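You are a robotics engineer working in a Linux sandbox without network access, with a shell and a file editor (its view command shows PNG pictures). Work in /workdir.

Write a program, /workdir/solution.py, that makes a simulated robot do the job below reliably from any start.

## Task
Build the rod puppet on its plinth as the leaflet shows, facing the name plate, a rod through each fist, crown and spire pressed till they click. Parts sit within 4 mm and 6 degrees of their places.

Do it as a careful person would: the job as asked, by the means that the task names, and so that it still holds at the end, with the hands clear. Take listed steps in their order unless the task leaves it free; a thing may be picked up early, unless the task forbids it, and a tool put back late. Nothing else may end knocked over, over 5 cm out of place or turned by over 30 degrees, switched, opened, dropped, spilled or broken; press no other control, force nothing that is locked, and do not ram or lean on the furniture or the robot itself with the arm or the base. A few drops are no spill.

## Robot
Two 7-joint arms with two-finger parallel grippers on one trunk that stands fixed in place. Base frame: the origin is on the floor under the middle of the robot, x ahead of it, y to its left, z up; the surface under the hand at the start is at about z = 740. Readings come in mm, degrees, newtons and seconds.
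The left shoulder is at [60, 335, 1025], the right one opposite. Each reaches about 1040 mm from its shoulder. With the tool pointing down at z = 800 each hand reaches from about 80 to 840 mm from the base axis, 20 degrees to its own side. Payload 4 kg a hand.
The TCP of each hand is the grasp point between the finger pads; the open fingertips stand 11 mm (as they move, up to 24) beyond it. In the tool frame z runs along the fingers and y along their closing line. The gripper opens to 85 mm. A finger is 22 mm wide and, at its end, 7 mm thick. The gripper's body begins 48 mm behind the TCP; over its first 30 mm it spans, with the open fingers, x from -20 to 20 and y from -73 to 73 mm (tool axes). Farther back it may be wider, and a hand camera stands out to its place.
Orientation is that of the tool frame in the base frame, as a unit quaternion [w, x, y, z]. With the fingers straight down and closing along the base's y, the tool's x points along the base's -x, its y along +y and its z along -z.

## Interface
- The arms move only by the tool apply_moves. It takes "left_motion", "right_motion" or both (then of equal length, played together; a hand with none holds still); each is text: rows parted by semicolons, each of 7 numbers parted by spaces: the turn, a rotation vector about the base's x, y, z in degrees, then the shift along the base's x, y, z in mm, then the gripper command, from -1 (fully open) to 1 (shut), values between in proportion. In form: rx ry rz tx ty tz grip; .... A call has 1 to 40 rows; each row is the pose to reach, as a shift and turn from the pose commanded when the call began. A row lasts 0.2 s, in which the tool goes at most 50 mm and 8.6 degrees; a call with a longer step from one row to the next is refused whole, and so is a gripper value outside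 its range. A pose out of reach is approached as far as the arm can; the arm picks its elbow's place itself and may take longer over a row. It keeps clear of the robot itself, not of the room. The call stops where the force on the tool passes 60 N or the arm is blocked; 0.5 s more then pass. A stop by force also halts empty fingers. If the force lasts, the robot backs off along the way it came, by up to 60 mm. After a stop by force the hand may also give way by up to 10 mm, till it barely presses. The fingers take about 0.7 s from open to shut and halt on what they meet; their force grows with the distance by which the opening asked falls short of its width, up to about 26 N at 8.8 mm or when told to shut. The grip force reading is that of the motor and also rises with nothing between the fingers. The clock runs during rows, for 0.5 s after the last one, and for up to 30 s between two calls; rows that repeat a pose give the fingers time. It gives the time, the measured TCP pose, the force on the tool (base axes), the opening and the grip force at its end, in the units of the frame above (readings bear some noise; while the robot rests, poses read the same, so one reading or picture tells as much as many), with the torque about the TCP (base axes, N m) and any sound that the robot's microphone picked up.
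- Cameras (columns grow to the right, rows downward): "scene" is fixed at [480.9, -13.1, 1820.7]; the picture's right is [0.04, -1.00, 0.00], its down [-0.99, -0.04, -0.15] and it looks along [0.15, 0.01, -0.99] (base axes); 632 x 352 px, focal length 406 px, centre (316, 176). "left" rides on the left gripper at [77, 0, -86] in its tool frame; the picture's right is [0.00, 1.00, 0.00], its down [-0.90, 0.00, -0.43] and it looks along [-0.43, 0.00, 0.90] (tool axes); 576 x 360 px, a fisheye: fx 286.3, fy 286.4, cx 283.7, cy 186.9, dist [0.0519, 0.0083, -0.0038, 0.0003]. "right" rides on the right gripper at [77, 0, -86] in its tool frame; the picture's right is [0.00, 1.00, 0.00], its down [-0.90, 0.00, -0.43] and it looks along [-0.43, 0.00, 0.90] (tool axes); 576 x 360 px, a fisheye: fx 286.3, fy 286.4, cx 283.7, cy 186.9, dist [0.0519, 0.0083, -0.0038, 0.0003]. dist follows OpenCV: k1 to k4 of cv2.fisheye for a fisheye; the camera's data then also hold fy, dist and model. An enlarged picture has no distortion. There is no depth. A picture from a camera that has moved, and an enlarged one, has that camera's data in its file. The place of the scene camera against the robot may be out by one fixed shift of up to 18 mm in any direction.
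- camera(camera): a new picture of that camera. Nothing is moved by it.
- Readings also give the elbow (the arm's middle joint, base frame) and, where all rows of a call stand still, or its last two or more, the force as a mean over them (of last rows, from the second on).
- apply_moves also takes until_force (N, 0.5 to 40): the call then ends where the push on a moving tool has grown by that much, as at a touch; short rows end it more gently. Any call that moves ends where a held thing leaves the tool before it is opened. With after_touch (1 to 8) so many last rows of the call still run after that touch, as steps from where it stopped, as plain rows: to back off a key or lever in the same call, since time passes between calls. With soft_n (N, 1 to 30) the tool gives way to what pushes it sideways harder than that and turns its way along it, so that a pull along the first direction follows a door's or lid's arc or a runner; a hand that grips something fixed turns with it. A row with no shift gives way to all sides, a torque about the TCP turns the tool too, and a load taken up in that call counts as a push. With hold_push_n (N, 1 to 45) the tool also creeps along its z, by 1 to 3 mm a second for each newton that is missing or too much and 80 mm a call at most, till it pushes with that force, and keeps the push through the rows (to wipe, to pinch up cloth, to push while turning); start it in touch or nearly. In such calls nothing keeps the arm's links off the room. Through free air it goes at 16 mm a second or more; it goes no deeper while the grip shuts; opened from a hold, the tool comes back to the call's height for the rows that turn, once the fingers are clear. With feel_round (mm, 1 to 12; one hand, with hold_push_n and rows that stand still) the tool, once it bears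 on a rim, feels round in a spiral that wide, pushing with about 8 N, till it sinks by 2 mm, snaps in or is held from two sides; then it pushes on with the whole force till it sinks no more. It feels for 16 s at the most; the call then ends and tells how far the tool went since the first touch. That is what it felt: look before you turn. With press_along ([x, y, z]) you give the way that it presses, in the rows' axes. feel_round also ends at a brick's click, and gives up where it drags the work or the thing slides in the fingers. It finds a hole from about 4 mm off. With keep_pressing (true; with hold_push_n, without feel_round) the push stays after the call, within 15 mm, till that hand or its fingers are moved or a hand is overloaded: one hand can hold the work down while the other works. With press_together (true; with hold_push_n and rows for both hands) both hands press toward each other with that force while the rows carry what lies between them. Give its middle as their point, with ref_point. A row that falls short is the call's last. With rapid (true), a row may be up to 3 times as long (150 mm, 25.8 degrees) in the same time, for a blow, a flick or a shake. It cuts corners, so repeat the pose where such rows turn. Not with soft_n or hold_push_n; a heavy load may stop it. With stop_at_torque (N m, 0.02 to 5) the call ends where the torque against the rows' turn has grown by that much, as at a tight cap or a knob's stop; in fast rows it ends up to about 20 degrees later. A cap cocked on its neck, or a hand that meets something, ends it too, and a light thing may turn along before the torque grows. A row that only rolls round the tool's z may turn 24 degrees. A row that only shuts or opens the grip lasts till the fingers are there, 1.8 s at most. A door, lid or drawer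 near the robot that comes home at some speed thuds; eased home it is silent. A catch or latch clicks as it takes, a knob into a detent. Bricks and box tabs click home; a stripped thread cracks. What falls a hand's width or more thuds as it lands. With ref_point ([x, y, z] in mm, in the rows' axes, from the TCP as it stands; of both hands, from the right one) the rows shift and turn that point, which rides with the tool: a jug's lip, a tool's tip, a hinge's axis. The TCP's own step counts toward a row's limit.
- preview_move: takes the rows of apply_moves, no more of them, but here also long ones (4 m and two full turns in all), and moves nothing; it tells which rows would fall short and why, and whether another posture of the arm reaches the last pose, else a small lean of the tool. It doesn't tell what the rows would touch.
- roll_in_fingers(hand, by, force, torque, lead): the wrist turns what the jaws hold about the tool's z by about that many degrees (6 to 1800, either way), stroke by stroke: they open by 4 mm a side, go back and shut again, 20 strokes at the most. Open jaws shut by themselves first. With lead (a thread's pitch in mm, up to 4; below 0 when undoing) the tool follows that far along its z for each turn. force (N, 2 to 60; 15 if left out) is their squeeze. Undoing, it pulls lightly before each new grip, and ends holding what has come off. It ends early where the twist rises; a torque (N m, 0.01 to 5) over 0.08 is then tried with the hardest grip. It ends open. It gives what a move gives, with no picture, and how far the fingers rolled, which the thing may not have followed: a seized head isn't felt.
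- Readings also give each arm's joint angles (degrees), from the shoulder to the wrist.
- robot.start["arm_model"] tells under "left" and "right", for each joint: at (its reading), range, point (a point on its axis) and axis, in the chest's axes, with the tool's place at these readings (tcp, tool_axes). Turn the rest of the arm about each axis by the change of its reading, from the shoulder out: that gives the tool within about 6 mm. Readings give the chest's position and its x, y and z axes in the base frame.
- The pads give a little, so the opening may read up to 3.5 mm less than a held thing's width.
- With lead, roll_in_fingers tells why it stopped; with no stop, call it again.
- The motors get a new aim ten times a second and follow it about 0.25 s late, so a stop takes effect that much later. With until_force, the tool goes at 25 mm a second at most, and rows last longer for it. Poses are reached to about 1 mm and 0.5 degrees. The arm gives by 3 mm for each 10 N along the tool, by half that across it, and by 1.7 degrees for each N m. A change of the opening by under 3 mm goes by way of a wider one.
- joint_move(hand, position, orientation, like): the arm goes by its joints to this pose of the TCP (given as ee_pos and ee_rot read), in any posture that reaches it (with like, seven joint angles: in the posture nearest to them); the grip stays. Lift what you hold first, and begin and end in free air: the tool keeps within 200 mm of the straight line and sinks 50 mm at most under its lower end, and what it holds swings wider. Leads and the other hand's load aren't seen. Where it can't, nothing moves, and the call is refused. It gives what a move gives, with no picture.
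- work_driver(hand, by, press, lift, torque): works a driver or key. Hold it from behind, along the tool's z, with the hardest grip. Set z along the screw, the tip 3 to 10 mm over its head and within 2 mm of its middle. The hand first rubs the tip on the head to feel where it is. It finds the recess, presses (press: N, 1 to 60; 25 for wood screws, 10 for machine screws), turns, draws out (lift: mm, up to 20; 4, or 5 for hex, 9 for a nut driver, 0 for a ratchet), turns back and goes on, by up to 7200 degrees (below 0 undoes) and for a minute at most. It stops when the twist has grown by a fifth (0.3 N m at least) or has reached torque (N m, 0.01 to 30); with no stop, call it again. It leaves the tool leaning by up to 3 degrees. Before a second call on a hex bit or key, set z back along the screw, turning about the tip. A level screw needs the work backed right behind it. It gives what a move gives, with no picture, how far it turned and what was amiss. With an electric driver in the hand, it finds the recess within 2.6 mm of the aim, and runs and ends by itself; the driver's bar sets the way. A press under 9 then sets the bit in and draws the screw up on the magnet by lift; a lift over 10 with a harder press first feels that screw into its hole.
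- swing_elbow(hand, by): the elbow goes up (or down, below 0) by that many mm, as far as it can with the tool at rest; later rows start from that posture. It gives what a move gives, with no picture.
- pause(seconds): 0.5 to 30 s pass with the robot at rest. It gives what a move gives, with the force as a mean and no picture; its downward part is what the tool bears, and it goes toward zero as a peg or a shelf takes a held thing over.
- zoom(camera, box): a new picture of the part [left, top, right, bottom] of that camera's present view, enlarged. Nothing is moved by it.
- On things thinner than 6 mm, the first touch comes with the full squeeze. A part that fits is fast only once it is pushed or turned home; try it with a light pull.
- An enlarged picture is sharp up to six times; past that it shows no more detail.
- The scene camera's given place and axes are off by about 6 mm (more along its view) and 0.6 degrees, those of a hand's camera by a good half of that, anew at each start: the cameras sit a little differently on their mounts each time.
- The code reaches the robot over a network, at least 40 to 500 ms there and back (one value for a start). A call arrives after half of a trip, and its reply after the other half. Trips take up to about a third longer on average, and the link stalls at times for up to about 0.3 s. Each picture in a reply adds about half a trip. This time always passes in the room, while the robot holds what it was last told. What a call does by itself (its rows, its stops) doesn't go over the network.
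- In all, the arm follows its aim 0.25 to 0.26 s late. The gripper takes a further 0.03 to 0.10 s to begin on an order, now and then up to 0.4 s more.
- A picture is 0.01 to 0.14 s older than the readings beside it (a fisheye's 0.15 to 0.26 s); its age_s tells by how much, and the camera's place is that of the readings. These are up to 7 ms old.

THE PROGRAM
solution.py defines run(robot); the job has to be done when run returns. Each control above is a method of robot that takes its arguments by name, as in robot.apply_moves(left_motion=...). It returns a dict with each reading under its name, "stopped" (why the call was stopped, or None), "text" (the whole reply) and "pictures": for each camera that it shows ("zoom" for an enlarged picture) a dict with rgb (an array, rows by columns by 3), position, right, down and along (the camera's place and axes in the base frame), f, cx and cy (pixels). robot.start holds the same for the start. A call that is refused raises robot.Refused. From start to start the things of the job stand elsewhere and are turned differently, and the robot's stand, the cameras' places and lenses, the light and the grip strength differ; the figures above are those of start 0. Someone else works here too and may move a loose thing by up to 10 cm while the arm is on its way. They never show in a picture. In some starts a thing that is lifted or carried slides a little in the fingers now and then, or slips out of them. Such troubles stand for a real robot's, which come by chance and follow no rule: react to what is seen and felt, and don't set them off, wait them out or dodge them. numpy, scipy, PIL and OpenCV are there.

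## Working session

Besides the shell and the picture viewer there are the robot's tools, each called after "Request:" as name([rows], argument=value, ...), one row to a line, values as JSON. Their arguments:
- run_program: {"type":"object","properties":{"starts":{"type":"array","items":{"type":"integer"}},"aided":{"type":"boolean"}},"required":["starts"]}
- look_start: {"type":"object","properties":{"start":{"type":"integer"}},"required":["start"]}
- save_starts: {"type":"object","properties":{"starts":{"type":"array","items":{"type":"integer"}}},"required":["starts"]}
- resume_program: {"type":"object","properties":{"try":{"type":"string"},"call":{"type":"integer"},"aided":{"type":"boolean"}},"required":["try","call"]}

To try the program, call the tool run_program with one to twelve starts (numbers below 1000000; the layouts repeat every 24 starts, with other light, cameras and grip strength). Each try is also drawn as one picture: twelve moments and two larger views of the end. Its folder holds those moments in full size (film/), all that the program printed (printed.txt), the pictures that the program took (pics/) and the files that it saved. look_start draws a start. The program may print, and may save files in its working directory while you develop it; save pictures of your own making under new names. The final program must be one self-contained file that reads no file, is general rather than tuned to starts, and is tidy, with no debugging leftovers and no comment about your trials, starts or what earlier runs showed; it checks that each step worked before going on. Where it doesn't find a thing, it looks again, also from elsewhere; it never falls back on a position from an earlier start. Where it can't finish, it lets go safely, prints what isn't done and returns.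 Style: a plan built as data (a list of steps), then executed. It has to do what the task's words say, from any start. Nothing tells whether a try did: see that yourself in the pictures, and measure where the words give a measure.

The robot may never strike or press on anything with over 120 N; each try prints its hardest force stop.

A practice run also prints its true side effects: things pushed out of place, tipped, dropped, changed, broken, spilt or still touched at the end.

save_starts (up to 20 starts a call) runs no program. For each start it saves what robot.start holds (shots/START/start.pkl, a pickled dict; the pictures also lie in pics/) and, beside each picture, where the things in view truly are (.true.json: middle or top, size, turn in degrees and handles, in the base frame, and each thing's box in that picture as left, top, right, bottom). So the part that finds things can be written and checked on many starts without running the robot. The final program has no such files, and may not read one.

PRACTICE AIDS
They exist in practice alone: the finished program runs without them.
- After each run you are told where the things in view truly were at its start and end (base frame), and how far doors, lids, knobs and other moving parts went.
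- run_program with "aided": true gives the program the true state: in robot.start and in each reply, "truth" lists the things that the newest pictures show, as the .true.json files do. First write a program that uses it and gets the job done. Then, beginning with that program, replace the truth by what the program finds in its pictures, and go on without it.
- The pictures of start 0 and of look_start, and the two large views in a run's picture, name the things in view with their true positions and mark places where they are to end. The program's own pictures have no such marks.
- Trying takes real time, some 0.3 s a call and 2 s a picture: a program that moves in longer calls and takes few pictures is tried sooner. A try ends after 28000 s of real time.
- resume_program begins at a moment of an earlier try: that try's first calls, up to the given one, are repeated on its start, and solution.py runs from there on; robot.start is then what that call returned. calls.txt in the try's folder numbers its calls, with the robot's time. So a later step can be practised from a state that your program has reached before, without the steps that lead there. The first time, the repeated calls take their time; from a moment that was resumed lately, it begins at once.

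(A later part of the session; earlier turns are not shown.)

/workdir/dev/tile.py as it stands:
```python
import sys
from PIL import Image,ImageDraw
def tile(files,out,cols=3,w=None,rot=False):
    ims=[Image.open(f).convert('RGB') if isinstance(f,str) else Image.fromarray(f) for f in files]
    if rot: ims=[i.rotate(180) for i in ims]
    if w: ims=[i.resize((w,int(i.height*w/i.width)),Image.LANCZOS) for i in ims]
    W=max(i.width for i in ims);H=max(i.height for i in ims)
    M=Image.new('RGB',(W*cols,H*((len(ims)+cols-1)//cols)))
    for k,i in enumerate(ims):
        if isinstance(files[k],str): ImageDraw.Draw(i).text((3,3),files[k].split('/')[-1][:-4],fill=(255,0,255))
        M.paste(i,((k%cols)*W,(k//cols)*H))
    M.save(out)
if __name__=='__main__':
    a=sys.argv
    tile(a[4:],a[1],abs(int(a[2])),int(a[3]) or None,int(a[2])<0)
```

```bash
cd /workdir; cat src/55_hand.py src/60_scene.py
```

```text
# ------------------------------------------------------------------------------------------- hands

TRANSIT_MARGIN = 28.0
LINKS = 12


class Hand:
    """One arm with its gripper and camera."""

    def __init__(self, robot, side, things):
        self.robot, self.side, self.things = robot, side, things
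        self.chain = Chain(robot.start["arm_model"][side], np.array(robot.start["chest position"]))
        self.other = self.load = self.hold = None
        self.read(robot.start)
        self.aim, self.opening = self.tool, 85.0
        self.camera = Camera(self)

    def read(self, reply):
        w, x, y, z = reply[f"{self.side}_ee_rot"]
        self.tool = pose(reply[f"{self.side}_ee_pos"], Rotation.from_quat([x, y, z, w]).as_matrix())
        self.q = np.array(reply[f"{self.side}_joint angles"], float)
        self.force = np.array(reply[f"{self.side}_force"], float)
        self.width = reply[f"{self.side}_width"]
        if self.load:
            self.load.pose = self.tool @ self.hold

    def call(self, control, **arguments):
        reply = control(**arguments)
        self.other.read(reply)
        self.read(reply)
        return reply

    def rest(self, seconds=0.5):
        return self.call(self.robot.pause, seconds=seconds)

    @property
    def obstacles(self):
        return [b for b in self.things if b.pose is not None and b is not self.load and b is not self.other.load]

    def spheres(self, q=None, tool=None, loaded=True):
        """The spheres of arm, hand and load: as they are now, or in these postures."""
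        if q is None:
            q, tool = self.q, self.tool
        own, elbow, wrist = self.chain.forward(q)
        shares = np.linspace(0, 1, 7)[:, None]
        elbow, wrist = elbow[..., None, :], wrist[..., None, :]
        links = np.concatenate([self.chain.shoulder + shares[1:] * (elbow - self.chain.shoulder),
                                elbow + shares[1:] * (wrist - elbow)], -2)
        links = np.concatenate([links, np.full(links.shape[:-1] + (1,), 55.0)], -1)
        carried = gripper(round(min(85, max(self.width, 0))))
        if self.load and loaded:
            cloud = self.load.shape.cloud
            cloud = cloud[::max(1, len(cloud) // 80)]
            carried = np.vstack([carried, np.c_[place(self.hold, cloud), np.full(len(cloud), 2.0)]])
        return np.concatenate([links, moved(own if tool is None else tool, carried)], -2)

    def clearance(self, q, tool=None):
        spheres = self.spheres(q, tool)
        return np.minimum.reduce([clearance(spheres, self.obstacles), apart(spheres, self.other.spheres()),
                                  apart(spheres[..., 6:, :], TRUNK)])

    def efforts(self, ways):
        """For each way (a few tool poses) and posture: what it costs, and the joint angles along it."""
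        q = self.chain.postures(ways)
        elbow = self.chain.forward(q)[1]
        cost = self.chain.strain(q) + np.tile((SWIVELS - 15) / 70, 2) ** 2
        cost += np.clip(120 - bounds_clearance(elbow), 0, None) / 40
        cost[(bounds_clearance(elbow) < 70) | (elbow[..., 1] * self.chain.outward < 60) | (elbow[..., 2] < 960)] = np.inf
        steps = abs(np.diff(q, axis=1, append=q[:, -1:])).max((1, 3))
        return np.where(steps < 50, cost.max(1), np.inf), np.swapaxes(q, 1, 2)

    def choices(self, ways, costs, margin, avoid=None):
        """The ways whose start is clear by the margin and whose arm is clear all along, the cheapest
        first: their number, and the joint angles and spheres along them."""
        costs = np.broadcast_to(costs, len(ways))
        rows = np.argsort(costs)[:min(1500, np.isfinite(costs).sum())]
        if not len(rows):
            return
        effort, q = self.efforts(ways[rows])
        effort = effort + abs(q[:, :, 0] - self.q).max(-1) / 70 + costs[rows, None]
        order = np.argsort(effort, axis=None)[:min(1500, np.isfinite(effort).sum())]
        blocked = set()
        for i, k in zip(*np.unravel_index(order, effort.shape)):
            if i not in blocked:
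                spheres = self.spheres(q[i, k], ways[rows[i]])
                if (clearance(spheres[0, LINKS:], self.obstacles) < margin
                        or avoid is not None and apart(spheres[:, LINKS:], avoid).min() < 0):
                    blocked.add(i)
                elif (clearance(spheres[:, :LINKS], self.obstacles).min() > 15 and apart(spheres[:, 6:], TRUNK).min() > 5
                      and (avoid is None or apart(spheres[:, :LINKS], avoid).min() > 0)):
                    yield rows[i], q[i, k], spheres

    def go(self, ways, costs=0.0, margin=4.0, avoid=None):
        """Goes to the start of the cheapest way that it can reach, and tells which that is."""
        other = self.other.spheres() + [0, 0, 0, margin]
        choices = self.choices(ways, costs, margin, other if avoid is None else np.vstack([other, avoid]))
        for i, q, _ in itertools.islice(choices, 6):
            if max(gap(ways[i, 0], self.tool)) < 1.5 or self._travel(ways[i, 0], q[0]):
                return i
        raise NoWay(f"the {self.side} hand finds no clear way")

    def _travel(self, target, goal):
        """Follows a clear route by the joints, in shorter legs where a long one is refused."""
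        for longest in (150, 50, 20):
            route = self._route(goal)
            if route is None:
                return False
            legs = [a + (b - a) * share for a, b in zip(route, route[1:])
                    for share in np.linspace(0, 1, math.ceil(abs(b - a).max() / longest + 1e-6) + 1)[1:]]
            try:
                for q in legs[:-1]:
                    self._joint_move(self.chain.forward(q)[0], q)
                self._joint_move(target, goal)
                return True
            except self.robot.Refused:
                continue
        return False

    def _route(self, goal):
        """Postures from here to the goal with clear straight ways between them, or None."""
        error = self.tool[:3, 3] - self.chain.forward(self.q)[0][:3, 3]
        ends = [(self.tool, self.clearance(self.q, self.tool)), (self.chain.forward(goal)[0], self.clearance(goal))]

        def clear(a, b):
            q = np.linspace(a, b, int(abs(b - a).max() / 1.5) + 3)
            tools = shifted(self.chain.forward(q)[0], error * np.exp(-abs(q - self.q).max(1, keepdims=True) / 20))
            way = tools[:, :3, 3]
            if (way[:, 2].min() < min(way[0, 2], way[-1, 2]) - 35
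                    or norm(way - np.linspace(way[0], way[-1], len(q)), axis=1).max() > 170):
                return False
            need = np.minimum(TRANSIT_MARGIN, np.min([free - 2 + 0.2 * norm(way - end[:3, 3], axis=1)
                                                      for end, free in ends], 0))
            return all(np.all(self.clearance(q[k::3], tools[k::3]) >= need[k::3]) for k in range(3))

        if clear(self.q, goal):
            return [self.q, goal]
        nodes = [self.q, goal]
        for q, (end, _) in zip(nodes[:2], ends):
            backs = [shifted(end, up * Z - back * end[:3, 2]) for up in (0, 50, 120, 220) for back in (0, 50, 120)]
            options = self.chain.postures(np.array(backs[1:]))
            nodes += list(options[np.arange(len(options)), norm(options - q, axis=-1).argmin(1)])
        rng = np.random.default_rng(0)
        scatter = rng.normal(size=(240, 7)) * rng.uniform(8, 35, (240, 1))
        nodes = np.vstack([nodes, self.q + rng.random((240, 1)) * (goal - self.q) + scatter])
        usable = np.all((nodes > self.chain.limits[:, 0] + 5) & (nodes < self.chain.limits[:, 1] - 5), 1)
        usable &= (nodes[:, 1] > 8) & (nodes[:, 3] > 20) & (abs(nodes[:, 5]) > 12)
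        usable[usable] = self.clearance(nodes[usable]) > 8
        nodes = nodes[usable | (np.arange(len(nodes)) < 2)]
        change = nodes[:, None] - nodes
        costs = abs(change).max(-1) + 0.3 * norm(change, axis=-1) + 25
        costs[0, 1], checked = np.inf, set()
        for _ in range(150):
            before = dijkstra(costs, indices=0, return_predecessors=True)[1]
            if before[1] < 0:
                break
            path = [1]
            while path[0]:
                path.insert(0, before[path[0]])
            for leg in zip(path, path[1:]):
                if leg not in checked and not clear(*nodes[list(leg)]):
                    costs[leg] = np.inf
                    costs[:, [i for i in leg if i > 1]] += 6
                    break
                checked.add(leg)
            else:
                return list(nodes[path])
        return None

    def _joint_move(self, target, q):
        x, y, z, w = Rotation.from_matrix(target[:3, :3]).as_quat().tolist()
        reply = self.call(self.robot.joint_move, hand=self.side, position=target[:3, 3].tolist(),
                          orientation=[w, x, y, z], like=q.tolist())
        self.aim = self.tool if reply["stopped"] else target
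        if reply["stopped"]:
            raise Trouble(f"the {self.side} arm was stopped: {reply['stopped']}")

    def slide(self, target=None, opening=None, step=30.0, settle=1, **options):
        """Moves the tool along a straight line, so many mm a row, and sets the fingers."""
        start, target = self.aim, self.aim if target is None else target
        self.opening = self.opening if opening is None else float(np.clip(opening, 0, 85))
        distance, turn = gap(target, start)
        count = min(max(1, math.ceil(distance / step), math.ceil(turn / min(6, step))), 40 - settle)
        way = between(start, target, np.minimum(np.arange(1, count + settle + 1) / count, 1))
        rows = np.c_[rotvec(way[:, :3, :3] @ start[:3, :3].T), way[:, :3, 3] - start[:3, 3],
                     np.full(len(way), 1 - self.opening / 42.5)]
        motion = "; ".join(" ".join(f"{v:.3f}" for v in row) for row in rows)
        reply = self.call(self.robot.apply_moves, **{f"{self.side}_motion": motion}, **options)
        self.aim = target
        if "on the row's line" in (reply["stopped"] or "") and distance > 0.1:
            done = (self.tool[:3, 3] - start[:3, 3]) @ (target[:3, 3] - start[:3, 3]) / distance ** 2
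            self.aim = between(start, target, [np.clip(done, 0, 1)])[0]
        elif reply["stopped"]:
            self.aim = self.tool
        return reply

    def carry(self, target, **options):
        """Moves the load along a straight line to this pose."""
        wanted = target @ inv(self.hold)
        return self.slide(pose(wanted[:3, 3] + self.aim[:3, 3] - self.tool[:3, 3],
                               wanted[:3, :3] @ self.tool[:3, :3].T @ self.aim[:3, :3]), **options)

    def viewpoints(self, point, directions, distances):
        """Tool poses from which the camera sees a point clear of the fingers, at every roll."""
        directions = np.reshape(directions, (-1, 1, 1, 3))
        rolls = rot(Z * np.arange(0, 360, 30.0)[:, None]) @ rot(X * -14)
        eyes = point - directions * np.reshape(distances, (-1, 1, 1))
        return (pose(eyes, axes_from(directions, np.cross(directions, [0.01, 0, 1])) @ rolls)
                @ inv(self.camera.mount)).reshape(-1, 4, 4)


class Camera:
    """The camera that rides on a hand."""

    def __init__(self, hand):
        self.hand, self.lens = hand, hand.robot.start["pictures"][hand.side]
        self.mount = inv(hand.tool) @ camera_pose(self.lens)
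        self.correction, self.colour_table = np.eye(4), None

    def balance(self, views):
        """Learns the camera's colours from the table top, the bluest of what it shows."""
        tones = np.vstack([v.table_tones() for v in views if v.camera is self])
        warmth = tones[:, 0] + tones[:, 1]
        self.colour_table = colour_table(np.median(tones[warmth < np.percentile(warmth, 20) + 0.07], 0))

    @property
    def pose(self):
        return self.hand.tool @ self.mount @ self.correction

    def screens(self):
        """The spheres of the robot that may stand in the way."""
        spheres = np.vstack([h.spheres(loaded=False) for h in (self.hand, self.hand.other)])
        return spheres[norm(spheres[:, :3] - self.pose[:3, 3], axis=1) > spheres[:, 3] + 25]

    def view(self, points=None):
        """A new view: of all, or enlarged to hold the points; None if they are out of sight."""
        robot, side = self.hand.robot, self.hand.side
        if points is None:
            return View(robot.camera(camera=side)["pictures"][side], self, self.screens())
        size = np.array(self.lens["rgb"].shape[1::-1])
        pixels = to_pixels(self.lens, self.pose, points)
        if not np.all((pixels > 0) & (pixels < size), 1).any():
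            return None
        low, high = np.clip(pixels.min(0) - 4, 0, size), np.clip(pixels.max(0) + 4, 0, size)
        half = np.maximum((high - low) / 2, size[0] / 14)
        middle = np.clip((low + high) / 2, half, size - half)
        box = np.rint([*middle - half, *middle + half]).astype(int).tolist()
        return View(robot.zoom(camera=side, box=box)["pictures"]["zoom"], self, self.screens())

# ------------------------------------------------------------------------------------------- scene

WORK_AREA = np.array([660, -70, 760.0])
UNSEEN = Shape([block(750, -50, 330, 560, TABLE_Z, 990, WOOD), block(1000, -100, 150, 330, TABLE_Z, 1130, WOOD)], cell=15)
FOUND = 0.5


def box_round(point, half, height=40):
    return point + np.array(list(itertools.product((-half, half), (-half, half), (-height / 2, height / 2))))


def overlaps(shape, T, bodies):
    points = place(T, shape.surface[0][:100])
    return any(np.mean(body.distance(points) < 2) > 0.4 for body in bodies)


class Scene:
    """Both hands, and all that their cameras have shown of the things on the table."""

    def __init__(self, robot, parts):
        self.parts = parts
        self.plinth, self.leaflet = Body("plinth", PLINTH), Body("leaflet", LEAFLET)
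        self.trays = [Body("limb tray", LIMB_TRAY), Body("body tray", BODY_TRAY)]
        self.unseen = Body("what hasn't been seen", UNSEEN, np.eye(4))
        self.things = [self.plinth, self.leaflet, *self.trays, *parts]
        self.built, self.table, self.surveys = [], None, 0
        self.hands = [Hand(robot, side, self.things + [self.unseen]) for side in ("left", "right")]
        self.hands[0].other, self.hands[1].other = self.hands[::-1]

    @property
    def known(self):
        return [b for b in self.things if b.pose is not None]

    def look(self, spreads, points=None):
        """Fits bodies to new pictures from both hands, enlarged to hold them or these points."""
        if points is None:
            points = np.vstack([place(b.pose, b.shape.cloud) + margin for b in spreads for margin in (-6, 6)])
        self.hands[0].rest()
        views = [view for hand in self.hands if (view := hand.camera.view(points))]
        fits = fit(spreads, views, self.known)
        for hand in self.hands:
            if hand.load in spreads:
                hand.hold = inv(hand.tool) @ hand.load.pose
        return fits

    @staticmethod
    def _pictures(hand, *boxes):
        hand.rest()
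        return [view for box in boxes if (view := hand.camera.view(box))]

    def _visit(self, hand, point, azimuth, elevation, *boxes, distance=440):
        """Views from about this direction, whole (None) or enlarged; none if it is out of reach."""
        azimuth, elevation = azimuth * hand.chain.outward + 17 * math.sin(2 * self.surveys), elevation + self.surveys
        turns = np.array([0, -10, 10, -25, 25])
        poses = hand.viewpoints(point, heading(azimuth + turns, elevation), [distance, distance + 40])
        try:
            hand.go(poses[:, None], np.repeat(abs(turns) / 25, len(poses) // len(turns)), margin=10)
        except NoWay:
            return []
        return self._pictures(hand, *boxes)

    def survey(self):
        """Looks at the whole table, from other places each time, and finds every loose thing anew."""
        middle, views = box_round(WORK_AREA, 170), []
        sides = {hand: WORK_AREA + 300 * hand.chain.outward * Y for hand in self.hands}
        for hand in self.hands:
            views += self._visit(hand, sides[hand], -12, -52, None)
        for hand in self.hands:
            views += self._visit(hand, WORK_AREA, -60, -55, None, middle)
            views += self._visit(hand, WORK_AREA, 0, -84, None, middle, box_round(sides[hand], 170))
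            views += self._visit(hand, WORK_AREA, 5, -48, None, middle)
            views += self._visit(hand, sides[hand], -12, -52, box_round(sides[hand], 190))
        self.surveys += 1
        if self.table is None:
            for hand in self.hands:
                hand.camera.balance(views)
            self.table = Evidence(views, []).table_sides()
        loose = [part for part in self.parts if part not in self.built and all(part is not h.load for h in self.hands)]
        seen_before = [(b.shape, b.pose) for b in self.known]
        seats = {part: inv(self.plinth.pose) @ part.pose for part in self.built}
        for body in (self.plinth, self.leaflet, *self.trays, *loose, *seats):
            body.pose = None
        self._find([self.plinth], views, seen_before)
        if self.plinth.pose is None:
            raise Trouble("the plinth wasn't found")
        for part, seat in seats.items():
            part.pose = self.plinth.pose @ seat
        if self.unseen.pose is not None:
            self._calibrate(views, (4, 1.5))
        self._find([self.leaflet, *self.trays], views, seen_before)
        for tray in self.trays:
            if tray.pose is not None and any(HOMES.get(part.shape, [None])[0] is tray.shape for part in loose):
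                hand = max(self.hands, key=lambda h: h.chain.outward * tray.centre[1])
                for azimuth, elevation in ((0, -80), (30, -55), (-45, -55)):
                    views += self._visit(hand, tray.centre, azimuth, elevation, box_round(tray.centre, 150))
        homes = [(shape, tray.pose @ pose(home)) for shape, (holder, places) in HOMES.items() for home in places
                 for tray in self.trays if tray.shape is holder and tray.pose is not None]
        self._find(loose, views, seen_before + homes)
        if self.unseen.pose is not None and all(b.pose is not None for b in (self.leaflet, *self.trays)):
            self.unseen.pose = None
            self._calibrate(views + self._close_ups(), (2.5, 1))

    def _close_ups(self):
        """Near views of the plinth from both hands, each turned another way."""
        views, top = [], place(self.plinth.pose, PLINTH.cloud)
        for hand in self.hands:
            point = self.plinth.pose[:3, 3]
            views += self._visit(hand, point, 0, -82, top, distance=210)
            with contextlib.suppress(NoWay):
                hand.go(turned(hand.tool, np.outer([100, -100, 70, -70], Z), point)[:, None], [0, 0, 2, 2], margin=15)
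                views += self._pictures(hand, top)
            views += self._visit(hand, point, -45, -50, top, distance=220)
            self._visit(hand, WORK_AREA + 300 * hand.chain.outward * Y, -12, -52)
        return views

    def _find(self, bodies, views, expected):
        """Finds bodies: first where they are expected, then standing anywhere, then lying anyhow."""
        for stage in ("expected", "standing", "lying"):
            progress = True
            while progress:
                asked = {b.shape: b for b in bodies[::-1] if b.pose is None and (stage != "lying" or b in self.parts)}
                evidence, bids, progress = Evidence(views, self.known, self.table) if asked else None, [], False
                for shape, body in asked.items():
                    hints = [T for own, T in expected if own is shape and not overlaps(shape, T, self.known)]
                    bids.append((*self._bid(evidence, body, hints if stage == "expected" else None, stage == "lying"), body))
                for quality, T, body in sorted(bids, key=lambda bid: -bid[0]):
                    if quality > FOUND and not overlaps(body.shape, T, self.known):
                        body.pose, progress = T, True

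    def _bid(self, evidence, body, hints, lying):
        """The quality and pose of the best place for a body in the pictures."""
        shape, k = body.shape, body.shape.cell
        root = spread([2, 2, 2], [5, 5, 5]) if lying else spread([2 * k, 2 * k, 1], [0.3, 0.3, 2])
        if hints is not None:
            return evidence.weigh(body, hints, root)
        poses = evidence.guesses(shape, not lying)
        if not len(poses):
            return 0, None
        poses = evidence.climb(shape, poses, ANY_WAY if lying else UPRIGHT)
        if body is self.plinth or body in self.trays:
            poses = np.concatenate([poses[:2], turned(poses[:1], Z * 180, place(poses[0], shape.centre))])
        quality, T = evidence.weigh(body, poses, root)
        if body in self.trays and T is not None:
            T = max((T, turned(T, Z * 180, T[:3, 3])), key=lambda T: sum(
                evidence.agreement(part, T @ pose(places)).sum() for part, (tray, places) in HOMES.items() if tray is shape))
            quality, T = evidence.weigh(body, [T], root)
        return quality, T

    def _calibrate(self, views, doubts):
        """Corrects the cameras' places so that all views agree on the plinth."""
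        others = [b for b in self.known if b is not self.plinth]
        for doubt in doubts:
            sightings = []
            for view in showing(views, self.plinth):
                alone = Body("plinth", PLINTH, self.plinth.pose)
                found = fit({alone: spread([doubt] * 3, [doubt / 4] * 3)}, [view], others)[alone]
                sightings.append((view, alone.pose, found))
            calibrate(self.plinth, sightings)
            for view in views:
                view.pose = view.given @ view.camera.correction
```

```bash
cd /workdir; cat src/65_grasps.py src/90_plan.py src/95_work.py
```

```text
# ------------------------------------------------------------------------------------------ grasps

FINGER_PLAY, BACK_OFF, LIFT = 10.0, 65.0, 65.0


def across(point, direction, cost=0.0):
    """A place to pinch a part along one direction."""
    return np.array(point, float), [direction], cost


def around(point, axis, cost=0.0):
    """A place to pinch a part along any direction square to an axis."""
    axis = unit(axis)
    return np.array(point, float), rot(np.outer(np.arange(0, 180, 30), axis)) @ (Z if axis[1] else Y), cost


PINCHES = {
    CENTRE_ROD: [across((0, 0, z), Y, cost) for z, cost in ((200, 0), (160, 0), (112, 0), (70, 1))],
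    HAND_ROD: [across((0, 0, z), Y, cost) for z, cost in ((189, 0), (150, 1), (110, 1))],
    SKIRT: [across((0, 0, z), Y) for z in (80, 55, 30)],
    BELT: [across((0, 0, 7), Y), across((14, 0, 7), Z, 1)],
    COLLAR: [across((0, 0, 5), Y), across((9, 0, 5), Z, 2)],
    TORSO: [across((0, 0, 47), X, 0.5), around((0, 0, 6), Z, 0.5), across((0, 0, 45), Y), across((0, 29, 33), X, 1),
            across((22, 0, 44), Y, 1.5), across((-22, 0, 44), Y, 1.5)],
    WING: [across((0, 0, 67), X, 1.5), *(across((x, 0, z), Y) for x, z in ((0, 70), (25, 50), (-25, 50), (0, 45)))],
    HEAD: [around((0, 0, 44), Z), around((0, 0, 6), Z, 1), around((0, 0, 62), Z, 2)],
    UPPER_ARM: [around((2, 0, 4.4), X), around((13, 0, 3.4), X), around((22.2, 0, -14), Z, 0.5),
                around((25.5, 0, -28), (-5.5, 0, 21), 0.5), around((44, 0, -38), Z, 0.5), across((44, 0, -38), Z, 1),
                across((0, 0, -9), Y, 2)],
    FOREARM: [around((0, -20, 6.5), Y), around((0, 0, 6.5), Z), around((0, -50, 6.5), Z, 0.5),
              across((0, -50, 6.5), Z, 1)],
    CROWN: [across((0, 0, 4), Y), across((0, 0, 15), Y, 0.5), across((0, 0, 34), Y, 3)],
    SPIRE: [across((0, 0, 5), Y), across((0, 0, 17), Y, 3)],
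}


def backed(tools, distances):
    """For each tool pose, the poses so far back along the fingers."""
    return tools[..., None, :, :] @ pose(np.outer(distances, -Z))


def raised(tools, heights):
    return pose(np.outer(heights, Z)) @ tools[..., None, :, :]


def finger_room(ways, openings, bodies, bounded=True):
    """The least clearance of the gripper along each way, a row of tool poses."""
    openings, free = np.broadcast_to(np.rint(np.minimum(openings, 85)), len(ways)), np.full(len(ways), 10.0)
    for k in range(ways.shape[1]):
        for opening in np.unique(openings[free > 0]):
            rows = np.flatnonzero((openings == opening) & (free > 0))
            free[rows] = np.minimum(free[rows], clearance(moved(ways[rows, k], gripper(opening)), bodies, 10.0, bounded))
    return free


@lru_cache(maxsize=None)
def grasps(shape):
    """Tool poses in a part's frame at which the pads meet it face to face, their openings and costs."""
    points, found = shape.surface[0][:4000], []
    for site, closings, cost in PINCHES[shape]:
        for closing in closings:
            frames = rot(np.outer(np.arange(0, 360, 15), closing)) @ axes_from(closing, X if closing[2] > 0.9 else Z)
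            frames = frames[..., [1, 2, 0]]
            x, y, z = np.moveaxis((points - site) @ frames, -1, 0)
            for depth, side in ((5, 0), (11, 0), (19, 0), (6, 6), (6, -6)):
                under = (abs(x - side) < 11) & (z < depth) & (z > depth - 37)
                high, low = np.where(under, y, -99).max(1), np.where(under, y, 99).min(1)
                contacts = under & np.array([y > high[:, None] - 0.4, y < low[:, None] + 0.4])
                spots = np.array([np.sum(contacts * v, -1) / (contacts.sum(-1) + 1e-9) for v in (x, z)])
                off, (aside, ahead) = norm(spots[:, 0] - spots[:, 1], axis=0), spots.mean(1)
                lever = np.hypot(x.mean(1) - aside, z.mean(1) - ahead)
                costs = cost + off / 3 + abs(aside - side) / 8 + np.clip(9 - depth + ahead, 0, None) / 4 + lever / 60
                for k in np.flatnonzero((off < 3) & (high - low > 4) & (high - low < 78)):
                    tcp = site + frames[k] @ [side, (high[k] + low[k]) / 2, depth - finger_end(high[k] - low[k])]
                    found += [(pose(tcp, frames[k] * flip), high[k] - low[k], costs[k]) for flip in ([1, 1, 1], [-1, -1, 1])]
    tools, widths, costs = map(np.array, zip(*found))
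    own = [Body("", shape, np.eye(4))]
    clear = finger_room(backed(tools, [0, 10, 25]), widths + FINGER_PLAY, own, False) > 1.5
    return tools[clear], widths[clear], costs[clear]


def spins(shape):
    """The turns that leave a shape as it is."""
    return pose(rotation=rot(np.outer(np.arange(0, 360, 15 if shape.round else 360), Z)))


def way_costs(hand, ways, carrying, backing, widths, bodies):
    """What it costs a hand to follow each way.  The fingers are shut on the part while it makes the
    moves 'carrying' from the way's middle pose, and a little open while it makes those in 'backing'."""
    wrists = ways[..., :3, 3] - WRIST_TO_TCP * ways[..., :3, 2]
    rows = np.flatnonzero(np.all((norm(wrists - hand.chain.shoulder, axis=-1) < UPPER_LINK + LOWER_LINK - 8)
                                 & (wrists[..., 2] > TABLE_Z + 60), 1))
    free = finger_room(raised(ways[rows, 1], carrying), widths[rows], bodies)
    rows, free = rows[free > 1], free[free > 1]
    free = np.minimum(free, finger_room(backed(ways[rows, 1], backing), widths[rows] + FINGER_PLAY, bodies))
    rows, free = rows[free > 1], free[free > 1]
    costs = np.full(len(ways), np.inf)
    for some in np.array_split(np.arange(len(rows)), len(rows) // 500 + 1):
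        if len(some):
            costs[rows[some]] = hand.efforts(ways[rows[some]])[0].min(1) + 4 * np.clip(1 - free[some] / 6, 0, 1) ** 2
    return costs


def pick_ways(hand, part, tools, widths, bodies):
    """For each grasp and each of the part's spins: the way to pick the part up, and its cost."""
    at = (part.pose @ spins(part.shape) @ tools[:, None]).reshape(-1, 4, 4)
    ways = np.stack([backed(at, [BACK_OFF])[:, 0], at, shifted(at, LIFT * Z)], 1)
    costs = way_costs(hand, ways, [0, 8, 20, 40], [0, 8, 20, 40, BACK_OFF], np.repeat(widths, len(at) // len(tools)),
                      [b for b in bodies if b is not part])
    return ways.reshape(len(tools), -1, 3, 4, 4), costs.reshape(len(tools), -1)


def place_ways(hand, shape, seat, rise, tools, widths, bodies):
    """For each grasp and each of the part's spins: the way to lower it onto its seat, and its cost."""
    at = (seat @ spins(shape) @ tools[:, None]).reshape(-1, 4, 4)
    ways = np.stack([shifted(at, rise * Z), at, backed(at, [BACK_OFF])[:, 0]], 1)
    costs = way_costs(hand, ways, np.linspace(-1, rise, int(rise / 15) + 2), [0, 8, 20, 40, BACK_OFF],
                      np.repeat(widths, len(at) // len(tools)), bodies)
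    return ways.reshape(len(tools), -1, 3, 4, 4), costs.reshape(len(tools), -1)


def shortlist(tools, costs, most):
    """The cheapest grasps that differ clearly from each other."""
    order, best = np.argsort(costs)[:np.isfinite(costs).sum()], []
    while len(order) and len(best) < most:
        best.append(order[0])
        order = order[norm(tools[order, :3] / [0.45, 0.45, 0.45, 7] - tools[order[0], :3] / [0.45, 0.45, 0.45, 7],
                           axis=(1, 2)) > 1]
    return np.array(best, int)


def sharing_costs(tool, width, tools, widths):
    """What it costs to take a part by each of these grasps while another hand holds it."""
    giver = np.vstack([moved(tool, gripper(round(width))),
                       moved(backed(tool, [0, 15]), gripper(round(min(85, width + FINGER_PLAY)))).reshape(-1, 4)])
    free = np.array([apart(moved(backed(T, [0, 15, 40]), gripper(round(min(85, w + FINGER_PLAY)))), giver).min()
                     if np.dot(T[:3, 2], tool[:3, 2]) < 0.35 else 0 for T, w in zip(tools, widths)])
    return np.where(free > 4, 3 * np.clip(1 - free / 20, 0, 1) ** 2 + tools[:, :3, 2] @ tool[:3, 2] + 1, np.inf)

# -------------------------------------------------------------------------------------------- plan

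@dataclass
class Step:
    """One part and its seat in the puppet's frame.  'through' names what it has to enter on its way
    down, each with the height above the seat at which they meet."""
    name: str
    shape: Shape
    position: tuple
    through: dict
    yaw: float = 0.0
    clicks: bool = False

    @property
    def seat(self):
        return pose(self.position, rot(Z * self.yaw))


PLAN = [
    Step("centre rod", CENTRE_ROD, (0, 0, -24), {"plinth": 24}),
    Step("skirt", SKIRT, (0, 0, 0), {"centre rod": 200}),
    Step("belt", BELT, (0, 0, 95), {"centre rod": 105}),
    Step("torso", TORSO, (0, 0, 109), {"centre rod": 91}),
    Step("wing", WING, (0, 30, 150), {"torso": 14}),
    Step("collar", COLLAR, (0, 0, 169), {"centre rod": 31}),
    Step("left upper arm", UPPER_ARM, (28, 0, 163), {"torso": 14}),
    Step("right upper arm", UPPER_ARM, (-28, 0, 163), {"torso": 14}, yaw=180),
    Step("left forearm", FOREARM, (72, 0, 133), {"left upper arm": 14}),
    Step("right forearm", FOREARM, (-72, 0, 133), {"right upper arm": 14}),
    Step("left hand rod", HAND_ROD, (72, -50, -24), {"left forearm": 168.5, "plinth": 24}),
    Step("right hand rod", HAND_ROD, (-72, -50, -24), {"right forearm": 168.5, "plinth": 24}),
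    Step("head", HEAD, (0, 0, 180), {"centre rod": 20}),
    Step("crown", CROWN, (0, 0, 238), {"head": 8}, clicks=True),
    Step("spire", SPIRE, (0, 0, 268), {"crown": 9}, clicks=True),
]

# -------------------------------------------------------------------------------------------- work

HOVER, HANDOVER_COST, SEEN_WELL = 25.0, 6.0, 0.6
SIGHTLINES = heading(np.arange(-120, 121, 20)[:, None], [-15, -30, -45, -60]).reshape(-1, 3)


def in_hand(hand, scale=1.0):
    """How far a load may sit otherwise in the fingers than it is thought to."""
    return scale * spread([2, 0.6, 2], [2, 4, 2], hand.tool[:3, :3])


class Builder:
    """Carries out the steps of the plan."""

    def __init__(self, robot):
        self.scene = Scene(robot, [Body(step.name, step.shape) for step in PLAN])
        self.hands = self.scene.hands
        self.bodies = {body.name: body for body in self.scene.things}

    def seat(self, step):
        return self.scene.plinth.pose @ step.seat

    def placings(self, step, hand, tools, widths):
        part = self.bodies[step.name]
        return place_ways(hand, step.shape, self.seat(step), max(step.through.values()) + HOVER, tools, widths,
                          [b for b in self.scene.known if b is not part])

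    def takings(self, step, hand, most=60):
        """The best grasps with which a hand could fit a part: tool poses, openings and costs."""
        tools, widths, costs = grasps(step.shape)
        costs = costs + self.placings(step, hand, tools, widths)[1].min(1)
        turns = spins(step.shape)[::3]
        best = np.repeat(shortlist(tools, costs, most // min(len(turns), 4)), len(turns))
        return np.tile(turns, (len(best) // len(turns), 1, 1)) @ tools[best], widths[best], costs[best]

    def pickings(self, step):
        """The hand and the part with which a step goes best; the ways to pick it, their openings and costs."""
        tools, widths, own = grasps(step.shape)
        offers = []
        for part, hand in itertools.product(self.scene.parts, self.hands):
            if part.shape is step.shape and part.pose is not None and part not in self.scene.built:
                ways, costs = pick_ways(hand, part, tools, widths, self.scene.known)
                rows = np.flatnonzero(np.isfinite(costs.min(1)))
                if len(rows):
                    onward = self.placings(step, hand, tools[rows], widths[rows])[1].min(1)
                    offers.append((hand, part, rows, ways[rows], costs[rows] + own[rows, None], onward))
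        direct = min([np.min(costs.min(1) + onward) for *_, costs, onward in offers], default=0)
        takings = {}
        for hand, _, rows, _, costs, onward in offers:
            if costs.min() + HANDOVER_COST + 3 < direct:
                if hand not in takings:
                    takings[hand] = self.takings(step, hand.other)
                for i in shortlist(tools[rows], costs.min(1), 25):
                    shared = sharing_costs(tools[rows[i]], widths[rows[i]], *takings[hand][:2]) + takings[hand][2]
                    onward[i] = min(onward[i], HANDOVER_COST + shared.min(initial=np.inf))
        offers = [(hand, part, ways.reshape(-1, 3, 4, 4), np.repeat(widths[rows], ways.shape[1]),
                   (costs + onward[:, None]).ravel()) for hand, part, rows, ways, costs, onward in offers]
        if not any(np.isfinite(offer[-1]).any() for offer in offers):
            raise NoWay(f"no hand can pick up the {step.name} and fit it")
        return min(offers, key=lambda offer: offer[-1].min())

    def make_room(self, hand, ways, costs, sights):
        """Puts the other hand clear of the best of these ways, where its camera has a good view of
        some bodies, each given with a point of it that matters."""
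        choice = next(hand.choices(ways, costs, 2.0), None)
        if choice is None:
            raise NoWay(f"the {hand.side} hand finds no clear way")
        best, _, spheres = choice
        other, focus = hand.other, np.mean([point for _, point in sights], 0)
        busy = spheres.reshape(-1, 4) + [0, 0, 0, 45]
        own_line = unit(focus - (ways[best, 0] @ hand.camera.mount)[:3, 3])
        solids = [b for b in self.scene.known if b is not hand.load and all(b is not seen for seen, _ in sights)]

        def blindness(eye):
            cost = 3 * abs(own_line @ unit(focus - eye)) + abs(angle(eye - focus, Z) - 60) / 25 + norm(focus - eye) / 250
            for body, point in sights:
                points, normals = place(body.pose, body.shape.surface[0][:1500]), body.shape.surface[1][:1500]
                near = np.argsort(norm(points - point, axis=1))[:300:5]
                normals = normals[near] @ body.pose[:3, :3].T
                facing = np.sum(normals * unit(eye - points[near]), 1) > 0.2
                cost += 6 * np.mean(np.r_[hidden((points[near] + 3 * normals)[facing], eye, solids, spheres[0]), 1])
            return cost

        poses = other.viewpoints(focus, SIGHTLINES, [330, 430])
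        eyes = (poses @ other.camera.mount)[::12, :3, 3]
        costs = np.repeat([blindness(eye) for eye in eyes], 12)
        if (angle(focus - other.camera.pose[:3, 3], other.camera.pose[:3, :3] @ rot(X * 14) @ Z) < 17
                and apart(other.spheres(), busy) > 0):
            poses = np.concatenate([poses, other.tool[None]])
            costs = np.r_[costs, blindness(other.camera.pose[:3, 3]) - 1.5]
        other.slide(opening=85) if other.opening < 85 else None
        other.go(poses[:, None], costs, 15, busy)

    def pick(self, step):
        """Picks up a part for the step."""
        hand, found, ways, widths, costs = self.pickings(step)
        part = self.bodies[step.name]
        part.pose, found.pose = found.pose, part.pose
        if hand.opening < 85:
            hand.slide(opening=85)
        self.make_room(hand, ways, costs, [(part, part.centre)])
        best = hand.go(ways, costs)
        grasp, width = inv(part.pose) @ ways[best, 1], widths[best]
        if self.scene.look({part: spread([2.5, 2.5, 1.5], [2, 2, 3])})[part].match < SEEN_WELL:
            part.pose = None
            raise Trouble(f"the {step.name} isn't where it was")
        tool = part.pose @ grasp
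        way = backed(tool, [40, 20, 8, 0])
        if finger_room(way[None], width + FINGER_PLAY, [b for b in self.scene.known if b is not part])[0] < 0:
            raise Trouble(f"the fingers have no room at the {step.name}")
        hand.slide(way[0], width + FINGER_PLAY, step=12, settle=3)
        if hand.slide(tool, step=4, until_force=6)["stopped"] and gap(hand.tool, tool)[0] > 3:
            hand.slide(way[0])
            raise Trouble(f"the fingers met something on their way to the {step.name}")
        hand.slide(opening=0)
        if not -5 < hand.width - width < 3:
            hand.slide(opening=width + FINGER_PLAY)
            hand.slide(way[0])
            raise Trouble(f"the fingers didn't close on the {step.name}")
        hand.load, hand.hold = part, inv(hand.tool) @ part.pose
        hand.slide(shifted(hand.aim, LIFT * Z), step=6)
        return hand
```

```bash
cd /workdir; echo ------; cat dev/common.py dev/show_parts.py dev/lib.py
```

```text
------

import pickle, time, os, json
class Spy:
    def __init__(s, robot):
        s._r = robot; s.start = robot.start; s.Refused = robot.Refused; s.log = open('log.txt', 'w'); s.n = 0; s.t = 0; s.last_truth = None
    def note(s, *a):
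        print('   #', *a, file=s.log, flush=True)
    def __getattr__(s, name):
        f = getattr(s._r, name)
        def g(**k):
            d = {a: (v if not a.endswith('motion') else f"{v.count(';')+1}r " + v.split(';')[-1]) if a not in ('position', 'like', 'orientation') else np.round(v, 0 if a != 'orientation' else 2).tolist() for a, v in k.items()}
            try: r = f(**k)
            except s.Refused as e:
                print('REFUSED', name, d, e, file=s.log, flush=True); raise
            s.n += 1; s.t = r.get('time_s', s.t)
            side = k.get('hand') or next((a[:-7] for a in k if a.endswith('motion')), None)
            out = {a[len(side) + 1:]: r[a] for a in r if side and a in (side + '_ee_pos', side + '_force', side + '_width')}
            if name == 'joint_move': out['dq'] = round(abs(np.array(r[side + '_joint angles']) - k['like']).max())
            extra = {a: r[a] for a in r if not a.startswith(('left_', 'right_', 'chest')) and 'joints allow' not in a and a not in ('text', 'pictures', 'time_s', 'truth') and r[a]}
            print(s.n, f'{s.t:.0f}s', name, *d.values(), '->', *out.values(), extra or '', file=s.log, flush=True)
            if r.get('truth'):
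                t = r['truth']; s.last_truth = t['things'] if isinstance(t, dict) else t
            return r
        return g
def pack(v, **extra):
    p = dict(v.lens); p['rgb'] = cv2.imencode('.png', v.rgb)[1]
    return dict(picture=p, camera=v.camera.hand.side, screens=v.screens.astype('f4'), correction=v.camera.correction, **extra)

class Looks:
    """records every Scene.look"""
    def __init__(s, robot):
        s.n = 0; plain = Scene.look; os.makedirs('looks', exist_ok=True)
        def look(scene, spreads, points=None):
            global fit
            real = fit; rec = {}
            def spy(sp, views, others=()):
                rec.update(views=[pack(v) for v in views], before={b.name: b.pose for b in others}, spreads={b.name: r for b, r in sp.items()}, tools={h.side: h.tool for h in scene.hands})
                return real(sp, views, others)
            fit = spy
            try: out = plain(scene, spreads, points)
            finally: fit = real
            rec.update(after={b.name: b.pose for b in spreads}, truth=getattr(robot, 'last_truth', None)); s.n += 1
            pickle.dump(rec, open(f'looks/{s.n:03}.pkl', 'wb'))
            robot.note(f'look {s.n}:', *[f"{b.name} m={f.match:.2f} L={f.length:.0f} d={np.round(b.centre - place(rec['before'][b.name], b.shape.centre), 1)} r={np.round(rotvec(b.pose[:3, :3] @ rec['before'][b.name][:3, :3].T), 1)};" for b, f in out.items()])
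            return out
        Scene.look = look

def record_surveys(robot):
    plain = Scene._pictures; out = []
    def visit(*a):
        V = plain(*a); out.append([pack(v) for v in V]); pickle.dump(dict(visits=out, truth=robot.last_truth), open('visits.pkl', 'wb')); return V
    Scene._pictures = staticmethod(visit)
    bid = Scene._bid
    def spy(scene, evidence, body, hints, lying):
        q, T = bid(scene, evidence, body, hints, lying)
        if q < .6 and (hints is None or hints): robot.note('bid', body.name, 'hint' if hints else 'lying' if lying else 'standing', round(q, 2), T if T is None else T[:3, 3].round())
        return q, T
    Scene._bid = spy

def run(robot):
    robot = Spy(robot); Looks(robot); record_surveys(robot); B = Builder(robot); S = B.scene; out = []
    S.survey(); S.unseen.pose = None
    robot.note('found', [b.name for b in S.things if b.pose is None])
    pickle.dump(dict(poses={b.name: b.pose for b in S.things}, cams={h.side: h.camera.correction for h in S.hands}), open('scene.pkl', 'wb'))
    B.placings = lambda step, hand, tools, widths: (None, np.zeros((len(tools), 1)))
    x = robot.start['left_ee_pos'][0]
    for step in PLAN:
        if step.name not in WANTED[int(os.getcwd().split('start')[-1])]: continue
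        robot.note(step.name)
        try:
            hand = B.pick(step)
        except Trouble as e:
            robot.note('TROUBLE', e); continue
        part = hand.load; other = hand.other; lifted = hand.aim; o = hand.chain.outward
        spot = np.array([560, 0, 1060.])
        try:
            hand.go(pose([480, 250 * o, 1100], hand.tool[:3, :3])[None, None], margin=10) if abs(hand.tool[1, 3]) < 200 else None
            turns = Rotation.random(1500, np.random.default_rng(1)).as_matrix()
            for eye_dir in (heading(np.array([-90, -70, -50]) * other.chain.outward, np.array([[-10], [-30], [-50]])),):
                other.go(other.viewpoints(spot, eye_dir, [220])[:, None], margin=10)
                eye = other.camera.pose[:3, 3]
                for want in (heading(-90, 5), heading(0, 5), heading(90, 10), heading(-50, -50), heading(130, -60), heading(40, 55), heading(180, -10)):
                    P = pose(spot - turns @ part.shape.centre, turns); tools = P @ inv(hand.hold)
                    off = angle(turns @ want, eye - spot); front = tools[:, :3, 2] @ unit(eye - spot)
                    costs = np.where((off < 25) & (front > -0.5), off / 8 - front, np.inf)
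                    try: hand.go(tools[:, None], costs, margin=10)
                    except NoWay: continue
                    hand.rest(1.0)
                    pts = place(part.pose, part.shape.cloud); pts = np.vstack([pts - 5, pts + 5])
                    for h in (other, hand):
                        v = h.camera.view(pts)
                        if v: out.append(pack(v, name=step.name, tool=hand.tool, hold=hand.hold, own=h is hand, width=hand.width))
            hand.go(lifted[None, None])
        except Trouble as e:
            robot.note('TROUBLE', e); break
        hand.slide(shifted(lifted, -(LIFT - 3) * Z), step=4, until_force=6)
        hand.slide(shifted(hand.aim, -4 * Z), step=1, until_force=3)
        hand.slide(opening=hand.width + FINGER_PLAY); hand.load = None
        hand.slide(backed(hand.aim, [BACK_OFF])[0], step=15)
        pickle.dump(out, open('shown.pkl', 'wb'))
    pickle.dump(out, open('shown.pkl', 'wb'))
    print('cpu', round(time.process_time()), 'sim', robot.t)
WANTED = {9: ['head', 'crown', 'spire'], 5: ['wing', 'left upper arm', 'left forearm']}
SEEN_WELL = 0.4
PINCHES[WING] = PINCHES[WING][1:]
PINCHES[FOREARM] = PINCHES[FOREARM][1:2]
PINCHES[UPPER_ARM] = PINCHES[UPPER_ARM][:2]
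import os;os.environ["OMP_NUM_THREADS"]=os.environ["OPENBLAS_NUM_THREADS"]="1"
import glob,pickle,time,sys,json
sys.path.insert(0,'/workdir/dev')
from tile import tile
exec(compile(''.join(open(f).read() for f in sorted(glob.glob('/workdir/src/*.py'))),'/workdir/dev/all.py','exec'))
open('/workdir/dev/all.py','w').write(''.join(open(f).read() for f in sorted(glob.glob('/workdir/src/*.py'))))
def load(f): return pickle.load(open(sorted(glob.glob(f))[-1],'rb'))
def overlay(view,bodies,others=(),s=1,rot180=False,crop=None):
    im=cv2.resize(view.rgb,None,fx=s,fy=s,interpolation=cv2.INTER_CUBIC)
    for b in bodies:
        P=outline(b,view,[*bodies,*others],count=300)[0]
        if not len(P): continue
        for u,v in (view.project(P)+.5)*s-.5:
            if 0<=u<im.shape[1] and 0<=v<im.shape[0]: cv2.circle(im,(int(u*16),int(v*16)),14,(0,255,255),-1,cv2.LINE_AA,4)
    return np.ascontiguousarray(im[::-1,::-1]) if rot180 else im
class Cam0:
    def __init__(s,name,c=np.eye(4)): s.name=name;s.correction=c;s.hand=name!='scene'
def unpack(d,cams=None):
    p=dict(d['picture']);p['rgb']=cv2.imdecode(p['rgb'],1)
    c=cams[d['camera']] if cams else Cam0(d['camera'],d['correction'])
    v=View(p,c,d['screens'].astype(float));v.tag=d.get('tag');v.truth=d.get('truth');v.d=d;return v
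def survey(s):
    cams={n:Cam0(n) for n in('left','right','scene')}
    V=[unpack(d,cams) for d in load(f'runs/*_start{s}/survey.pkl')['views']]
    for c in cams.values(): Camera.balance(c,V)
    return V,cams

NAMES={'puppet plinth':'PLINTH','centre rod':'CENTRE_ROD','carved skirt':'SKIRT','carved belt':'BELT','painted torso':'TORSO','gilt back wing':'WING','gilt collar':'COLLAR','white-faced head':'HEAD','upper arm':'UPPER_ARM','forearm':'FOREARM','hand rod':'HAND_ROD','gilt crown':'CROWN','crown spire':'SPIRE'}
def true_list(V):
    seen={}
    for v in V:
        for x in v.truth or []:
            if x['name'] in NAMES: seen[x['name']+str(x['centre'])]=x
    return list(seen.values())
def true_body(x):
    S=globals()[NAMES[x['name']]];R=rot(Z*(x['yaw']+(0 if x['name']=='upper armX' else 0)))
    return Body(x['name'],S,pose(np.array(x['centre'])-R@S.centre,R))
SURV=[0,3,9,10,12,14,15,17,19]
np.set_printoptions(suppress=True,linewidth=200,precision=2)
def whiskers(view,bodies,others=(),s=2,gain=10,size=None,rot180=False,gam=.75):
    """residuals drawn gain times too long"""
    im=cv2.resize((255*(view.rgb/255.)**gam).astype('u1'),None,fx=s,fy=s,interpolation=cv2.INTER_CUBIC);allp=[]
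    for b in bodies:
        p=Probe(b,view,[*bodies,*others],1.5)
        if not len(p.points): continue
        o,t=p.peaks(.6);allp.append(p.pixels)
        for a,c,w in list(zip((p.pixels+.5)*s-.5,p.across*o[:,None]*s*gain,t))[::2]:
            A=tuple((a*16).astype(int).tolist())
            if w>.3 and gain: cv2.line(im,A,tuple(((a+c)*16).astype(int).tolist()),(255,0,255),1,cv2.LINE_AA,4)
            cv2.circle(im,A,16,(0,255,255) if w>.3 else (255,0,0),-1,cv2.LINE_AA,4)
    if allp:
        q=np.vstack(allp)*s;m=(q.min(0)+q.max(0))/2;h=max(q.max(0)-q.min(0))/2*1.15+6
        im=cv2.getRectSubPix(im,(int(2*h),int(2*h)),tuple(m.tolist()))
    if size: im=cv2.resize(im,(size,size),interpolation=cv2.INTER_AREA)
    return np.ascontiguousarray(im[::-1,::-1]) if rot180 else im
def survey2(s):
    V,cams=survey(s);d=pickle.load(open('/workdir/dev/survey_poses.pkl','rb'))[s]
    for n,c in cams.items(): c.correction=d['cams'][n]
    for v in V: v.pose=v.given@v.camera.correction
    return V,cams,[Body(n,globals()[NAMES[n]],T) for n,T in d['bodies']]
from scipy.optimize import least_squares
def triangulate(views,pix,x0=(800,0,800)):
    return least_squares(lambda P:np.concatenate([v.project(P)-np.array(p) for v,p in zip(views,pix)]),np.array(x0,float)).x
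def true_trays(T):
    g=lambda n:[x for x in T if x['name']==n]
    r=g('centre rod')[0];R=rot(Z*r['yaw']);a=Body('body tray',BODY_TRAY,pose(np.r_[r['centre'][:2],740]-R@[85,42,0],R))
    h=g('hand rod');R=rot(Z*h[0]['yaw']);c=np.mean([x['centre'][:2] for x in h],0)
    return [a,Body('limb tray',LIMB_TRAY,pose(np.r_[c,740]-R@[-52.5,62,0],R))]

def label_image(c):
    col={BLUE:(0,90,255),WOOD:(255,170,110),RED:(255,0,0),GOLD:(255,255,0),GREEN:(0,200,0),WHITE:(255,255,255),BLACK:(20,20,20),BROWN:(120,50,0),CANE:(255,0,255)}
    im=np.zeros(c.shape+(3,));n=np.zeros(c.shape+(1,))
    for k,v in col.items(): m=c&k>0;im[m]+=v;n[m]+=1
    im=im/np.maximum(n,1);im[n[...,0]==0]=(0,255,255);im[c==0]=128;return im.astype('u1')
def rundir(s): return sorted(glob.glob(f'/workdir/runs/*_start{s}'))[-1]
SHAPES={**{s.name:s.shape for s in PLAN},'plinth':PLINTH,'leaflet':LEAFLET,'limb tray':LIMB_TRAY,'body tray':BODY_TRAY}
def scene_cams(run):
    """cameras with colour tables from the recorded survey"""
    cams={n:Cam0(n) for n in('left','right')};V=[unpack(d,cams) for vs in pickle.load(open(run+'/visits.pkl','rb'))['visits'] for d in vs]
    for c in cams.values(): Camera.balance(c,V)
    return cams,V
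def get_look(run,n,cams):
    d=pickle.load(open(f'{run}/looks/{n:03}.pkl','rb'))
    for v in d['views']: cams[v['camera']].correction=v['correction']
    V=[unpack(v,cams) for v in d['views']];B={k:Body(k,SHAPES[k],T) for k,T in d['before'].items()}
    return V,B,d
def rectify(view,T,u=X,v=Z,o=(0,0,0),box=(-50,50,-16,96),k=7,grid=10,body=None,gam=.8):
    """the view on a plane of a frame, with a mm grid"""
    a,b=np.meshgrid(np.arange(box[0],box[1],1/k),np.arange(box[3],box[2],-1/k));P=place(T,(np.array(o)+a[...,None]*u+b[...,None]*v).reshape(-1,3))
    im=cv2.remap((255*(view.rgb/255.)**gam).astype('u1'),view.project(P).reshape(*a.shape,2).astype('f4'),None,cv2.INTER_CUBIC);g=im.copy()
    for x in range(-300,300,grid):
        c=int((x-box[0])*k);cv2.line(g,(c,0),(c,9999),(255,255,255),1);cv2.putText(im,str(x),(c+2,12),0,.4,(255,0,255))
        c=int((box[3]-x)*k);cv2.line(g,(0,c),(9999,c),(255,255,255),1);cv2.putText(im,str(x),(2,c-2),0,.4,(255,0,255))
    im=cv2.addWeighted(im,.75,g,.25,0)
    if body is not None:
        P=outline(body,view,[body])[0];e=place(inv(T),view.eye)-o;P=place(inv(T),P)-o;n=np.cross(u,v);P=e+(P-e)*((e@n)/((e-P)@n))[:,None]
        for x,y in zip((P@u-box[0])*k,(box[3]-P@v)*k): cv2.circle(im,(int(x*16),int(y*16)),16,(0,255,255),-1,cv2.LINE_AA,4)
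    return im
```

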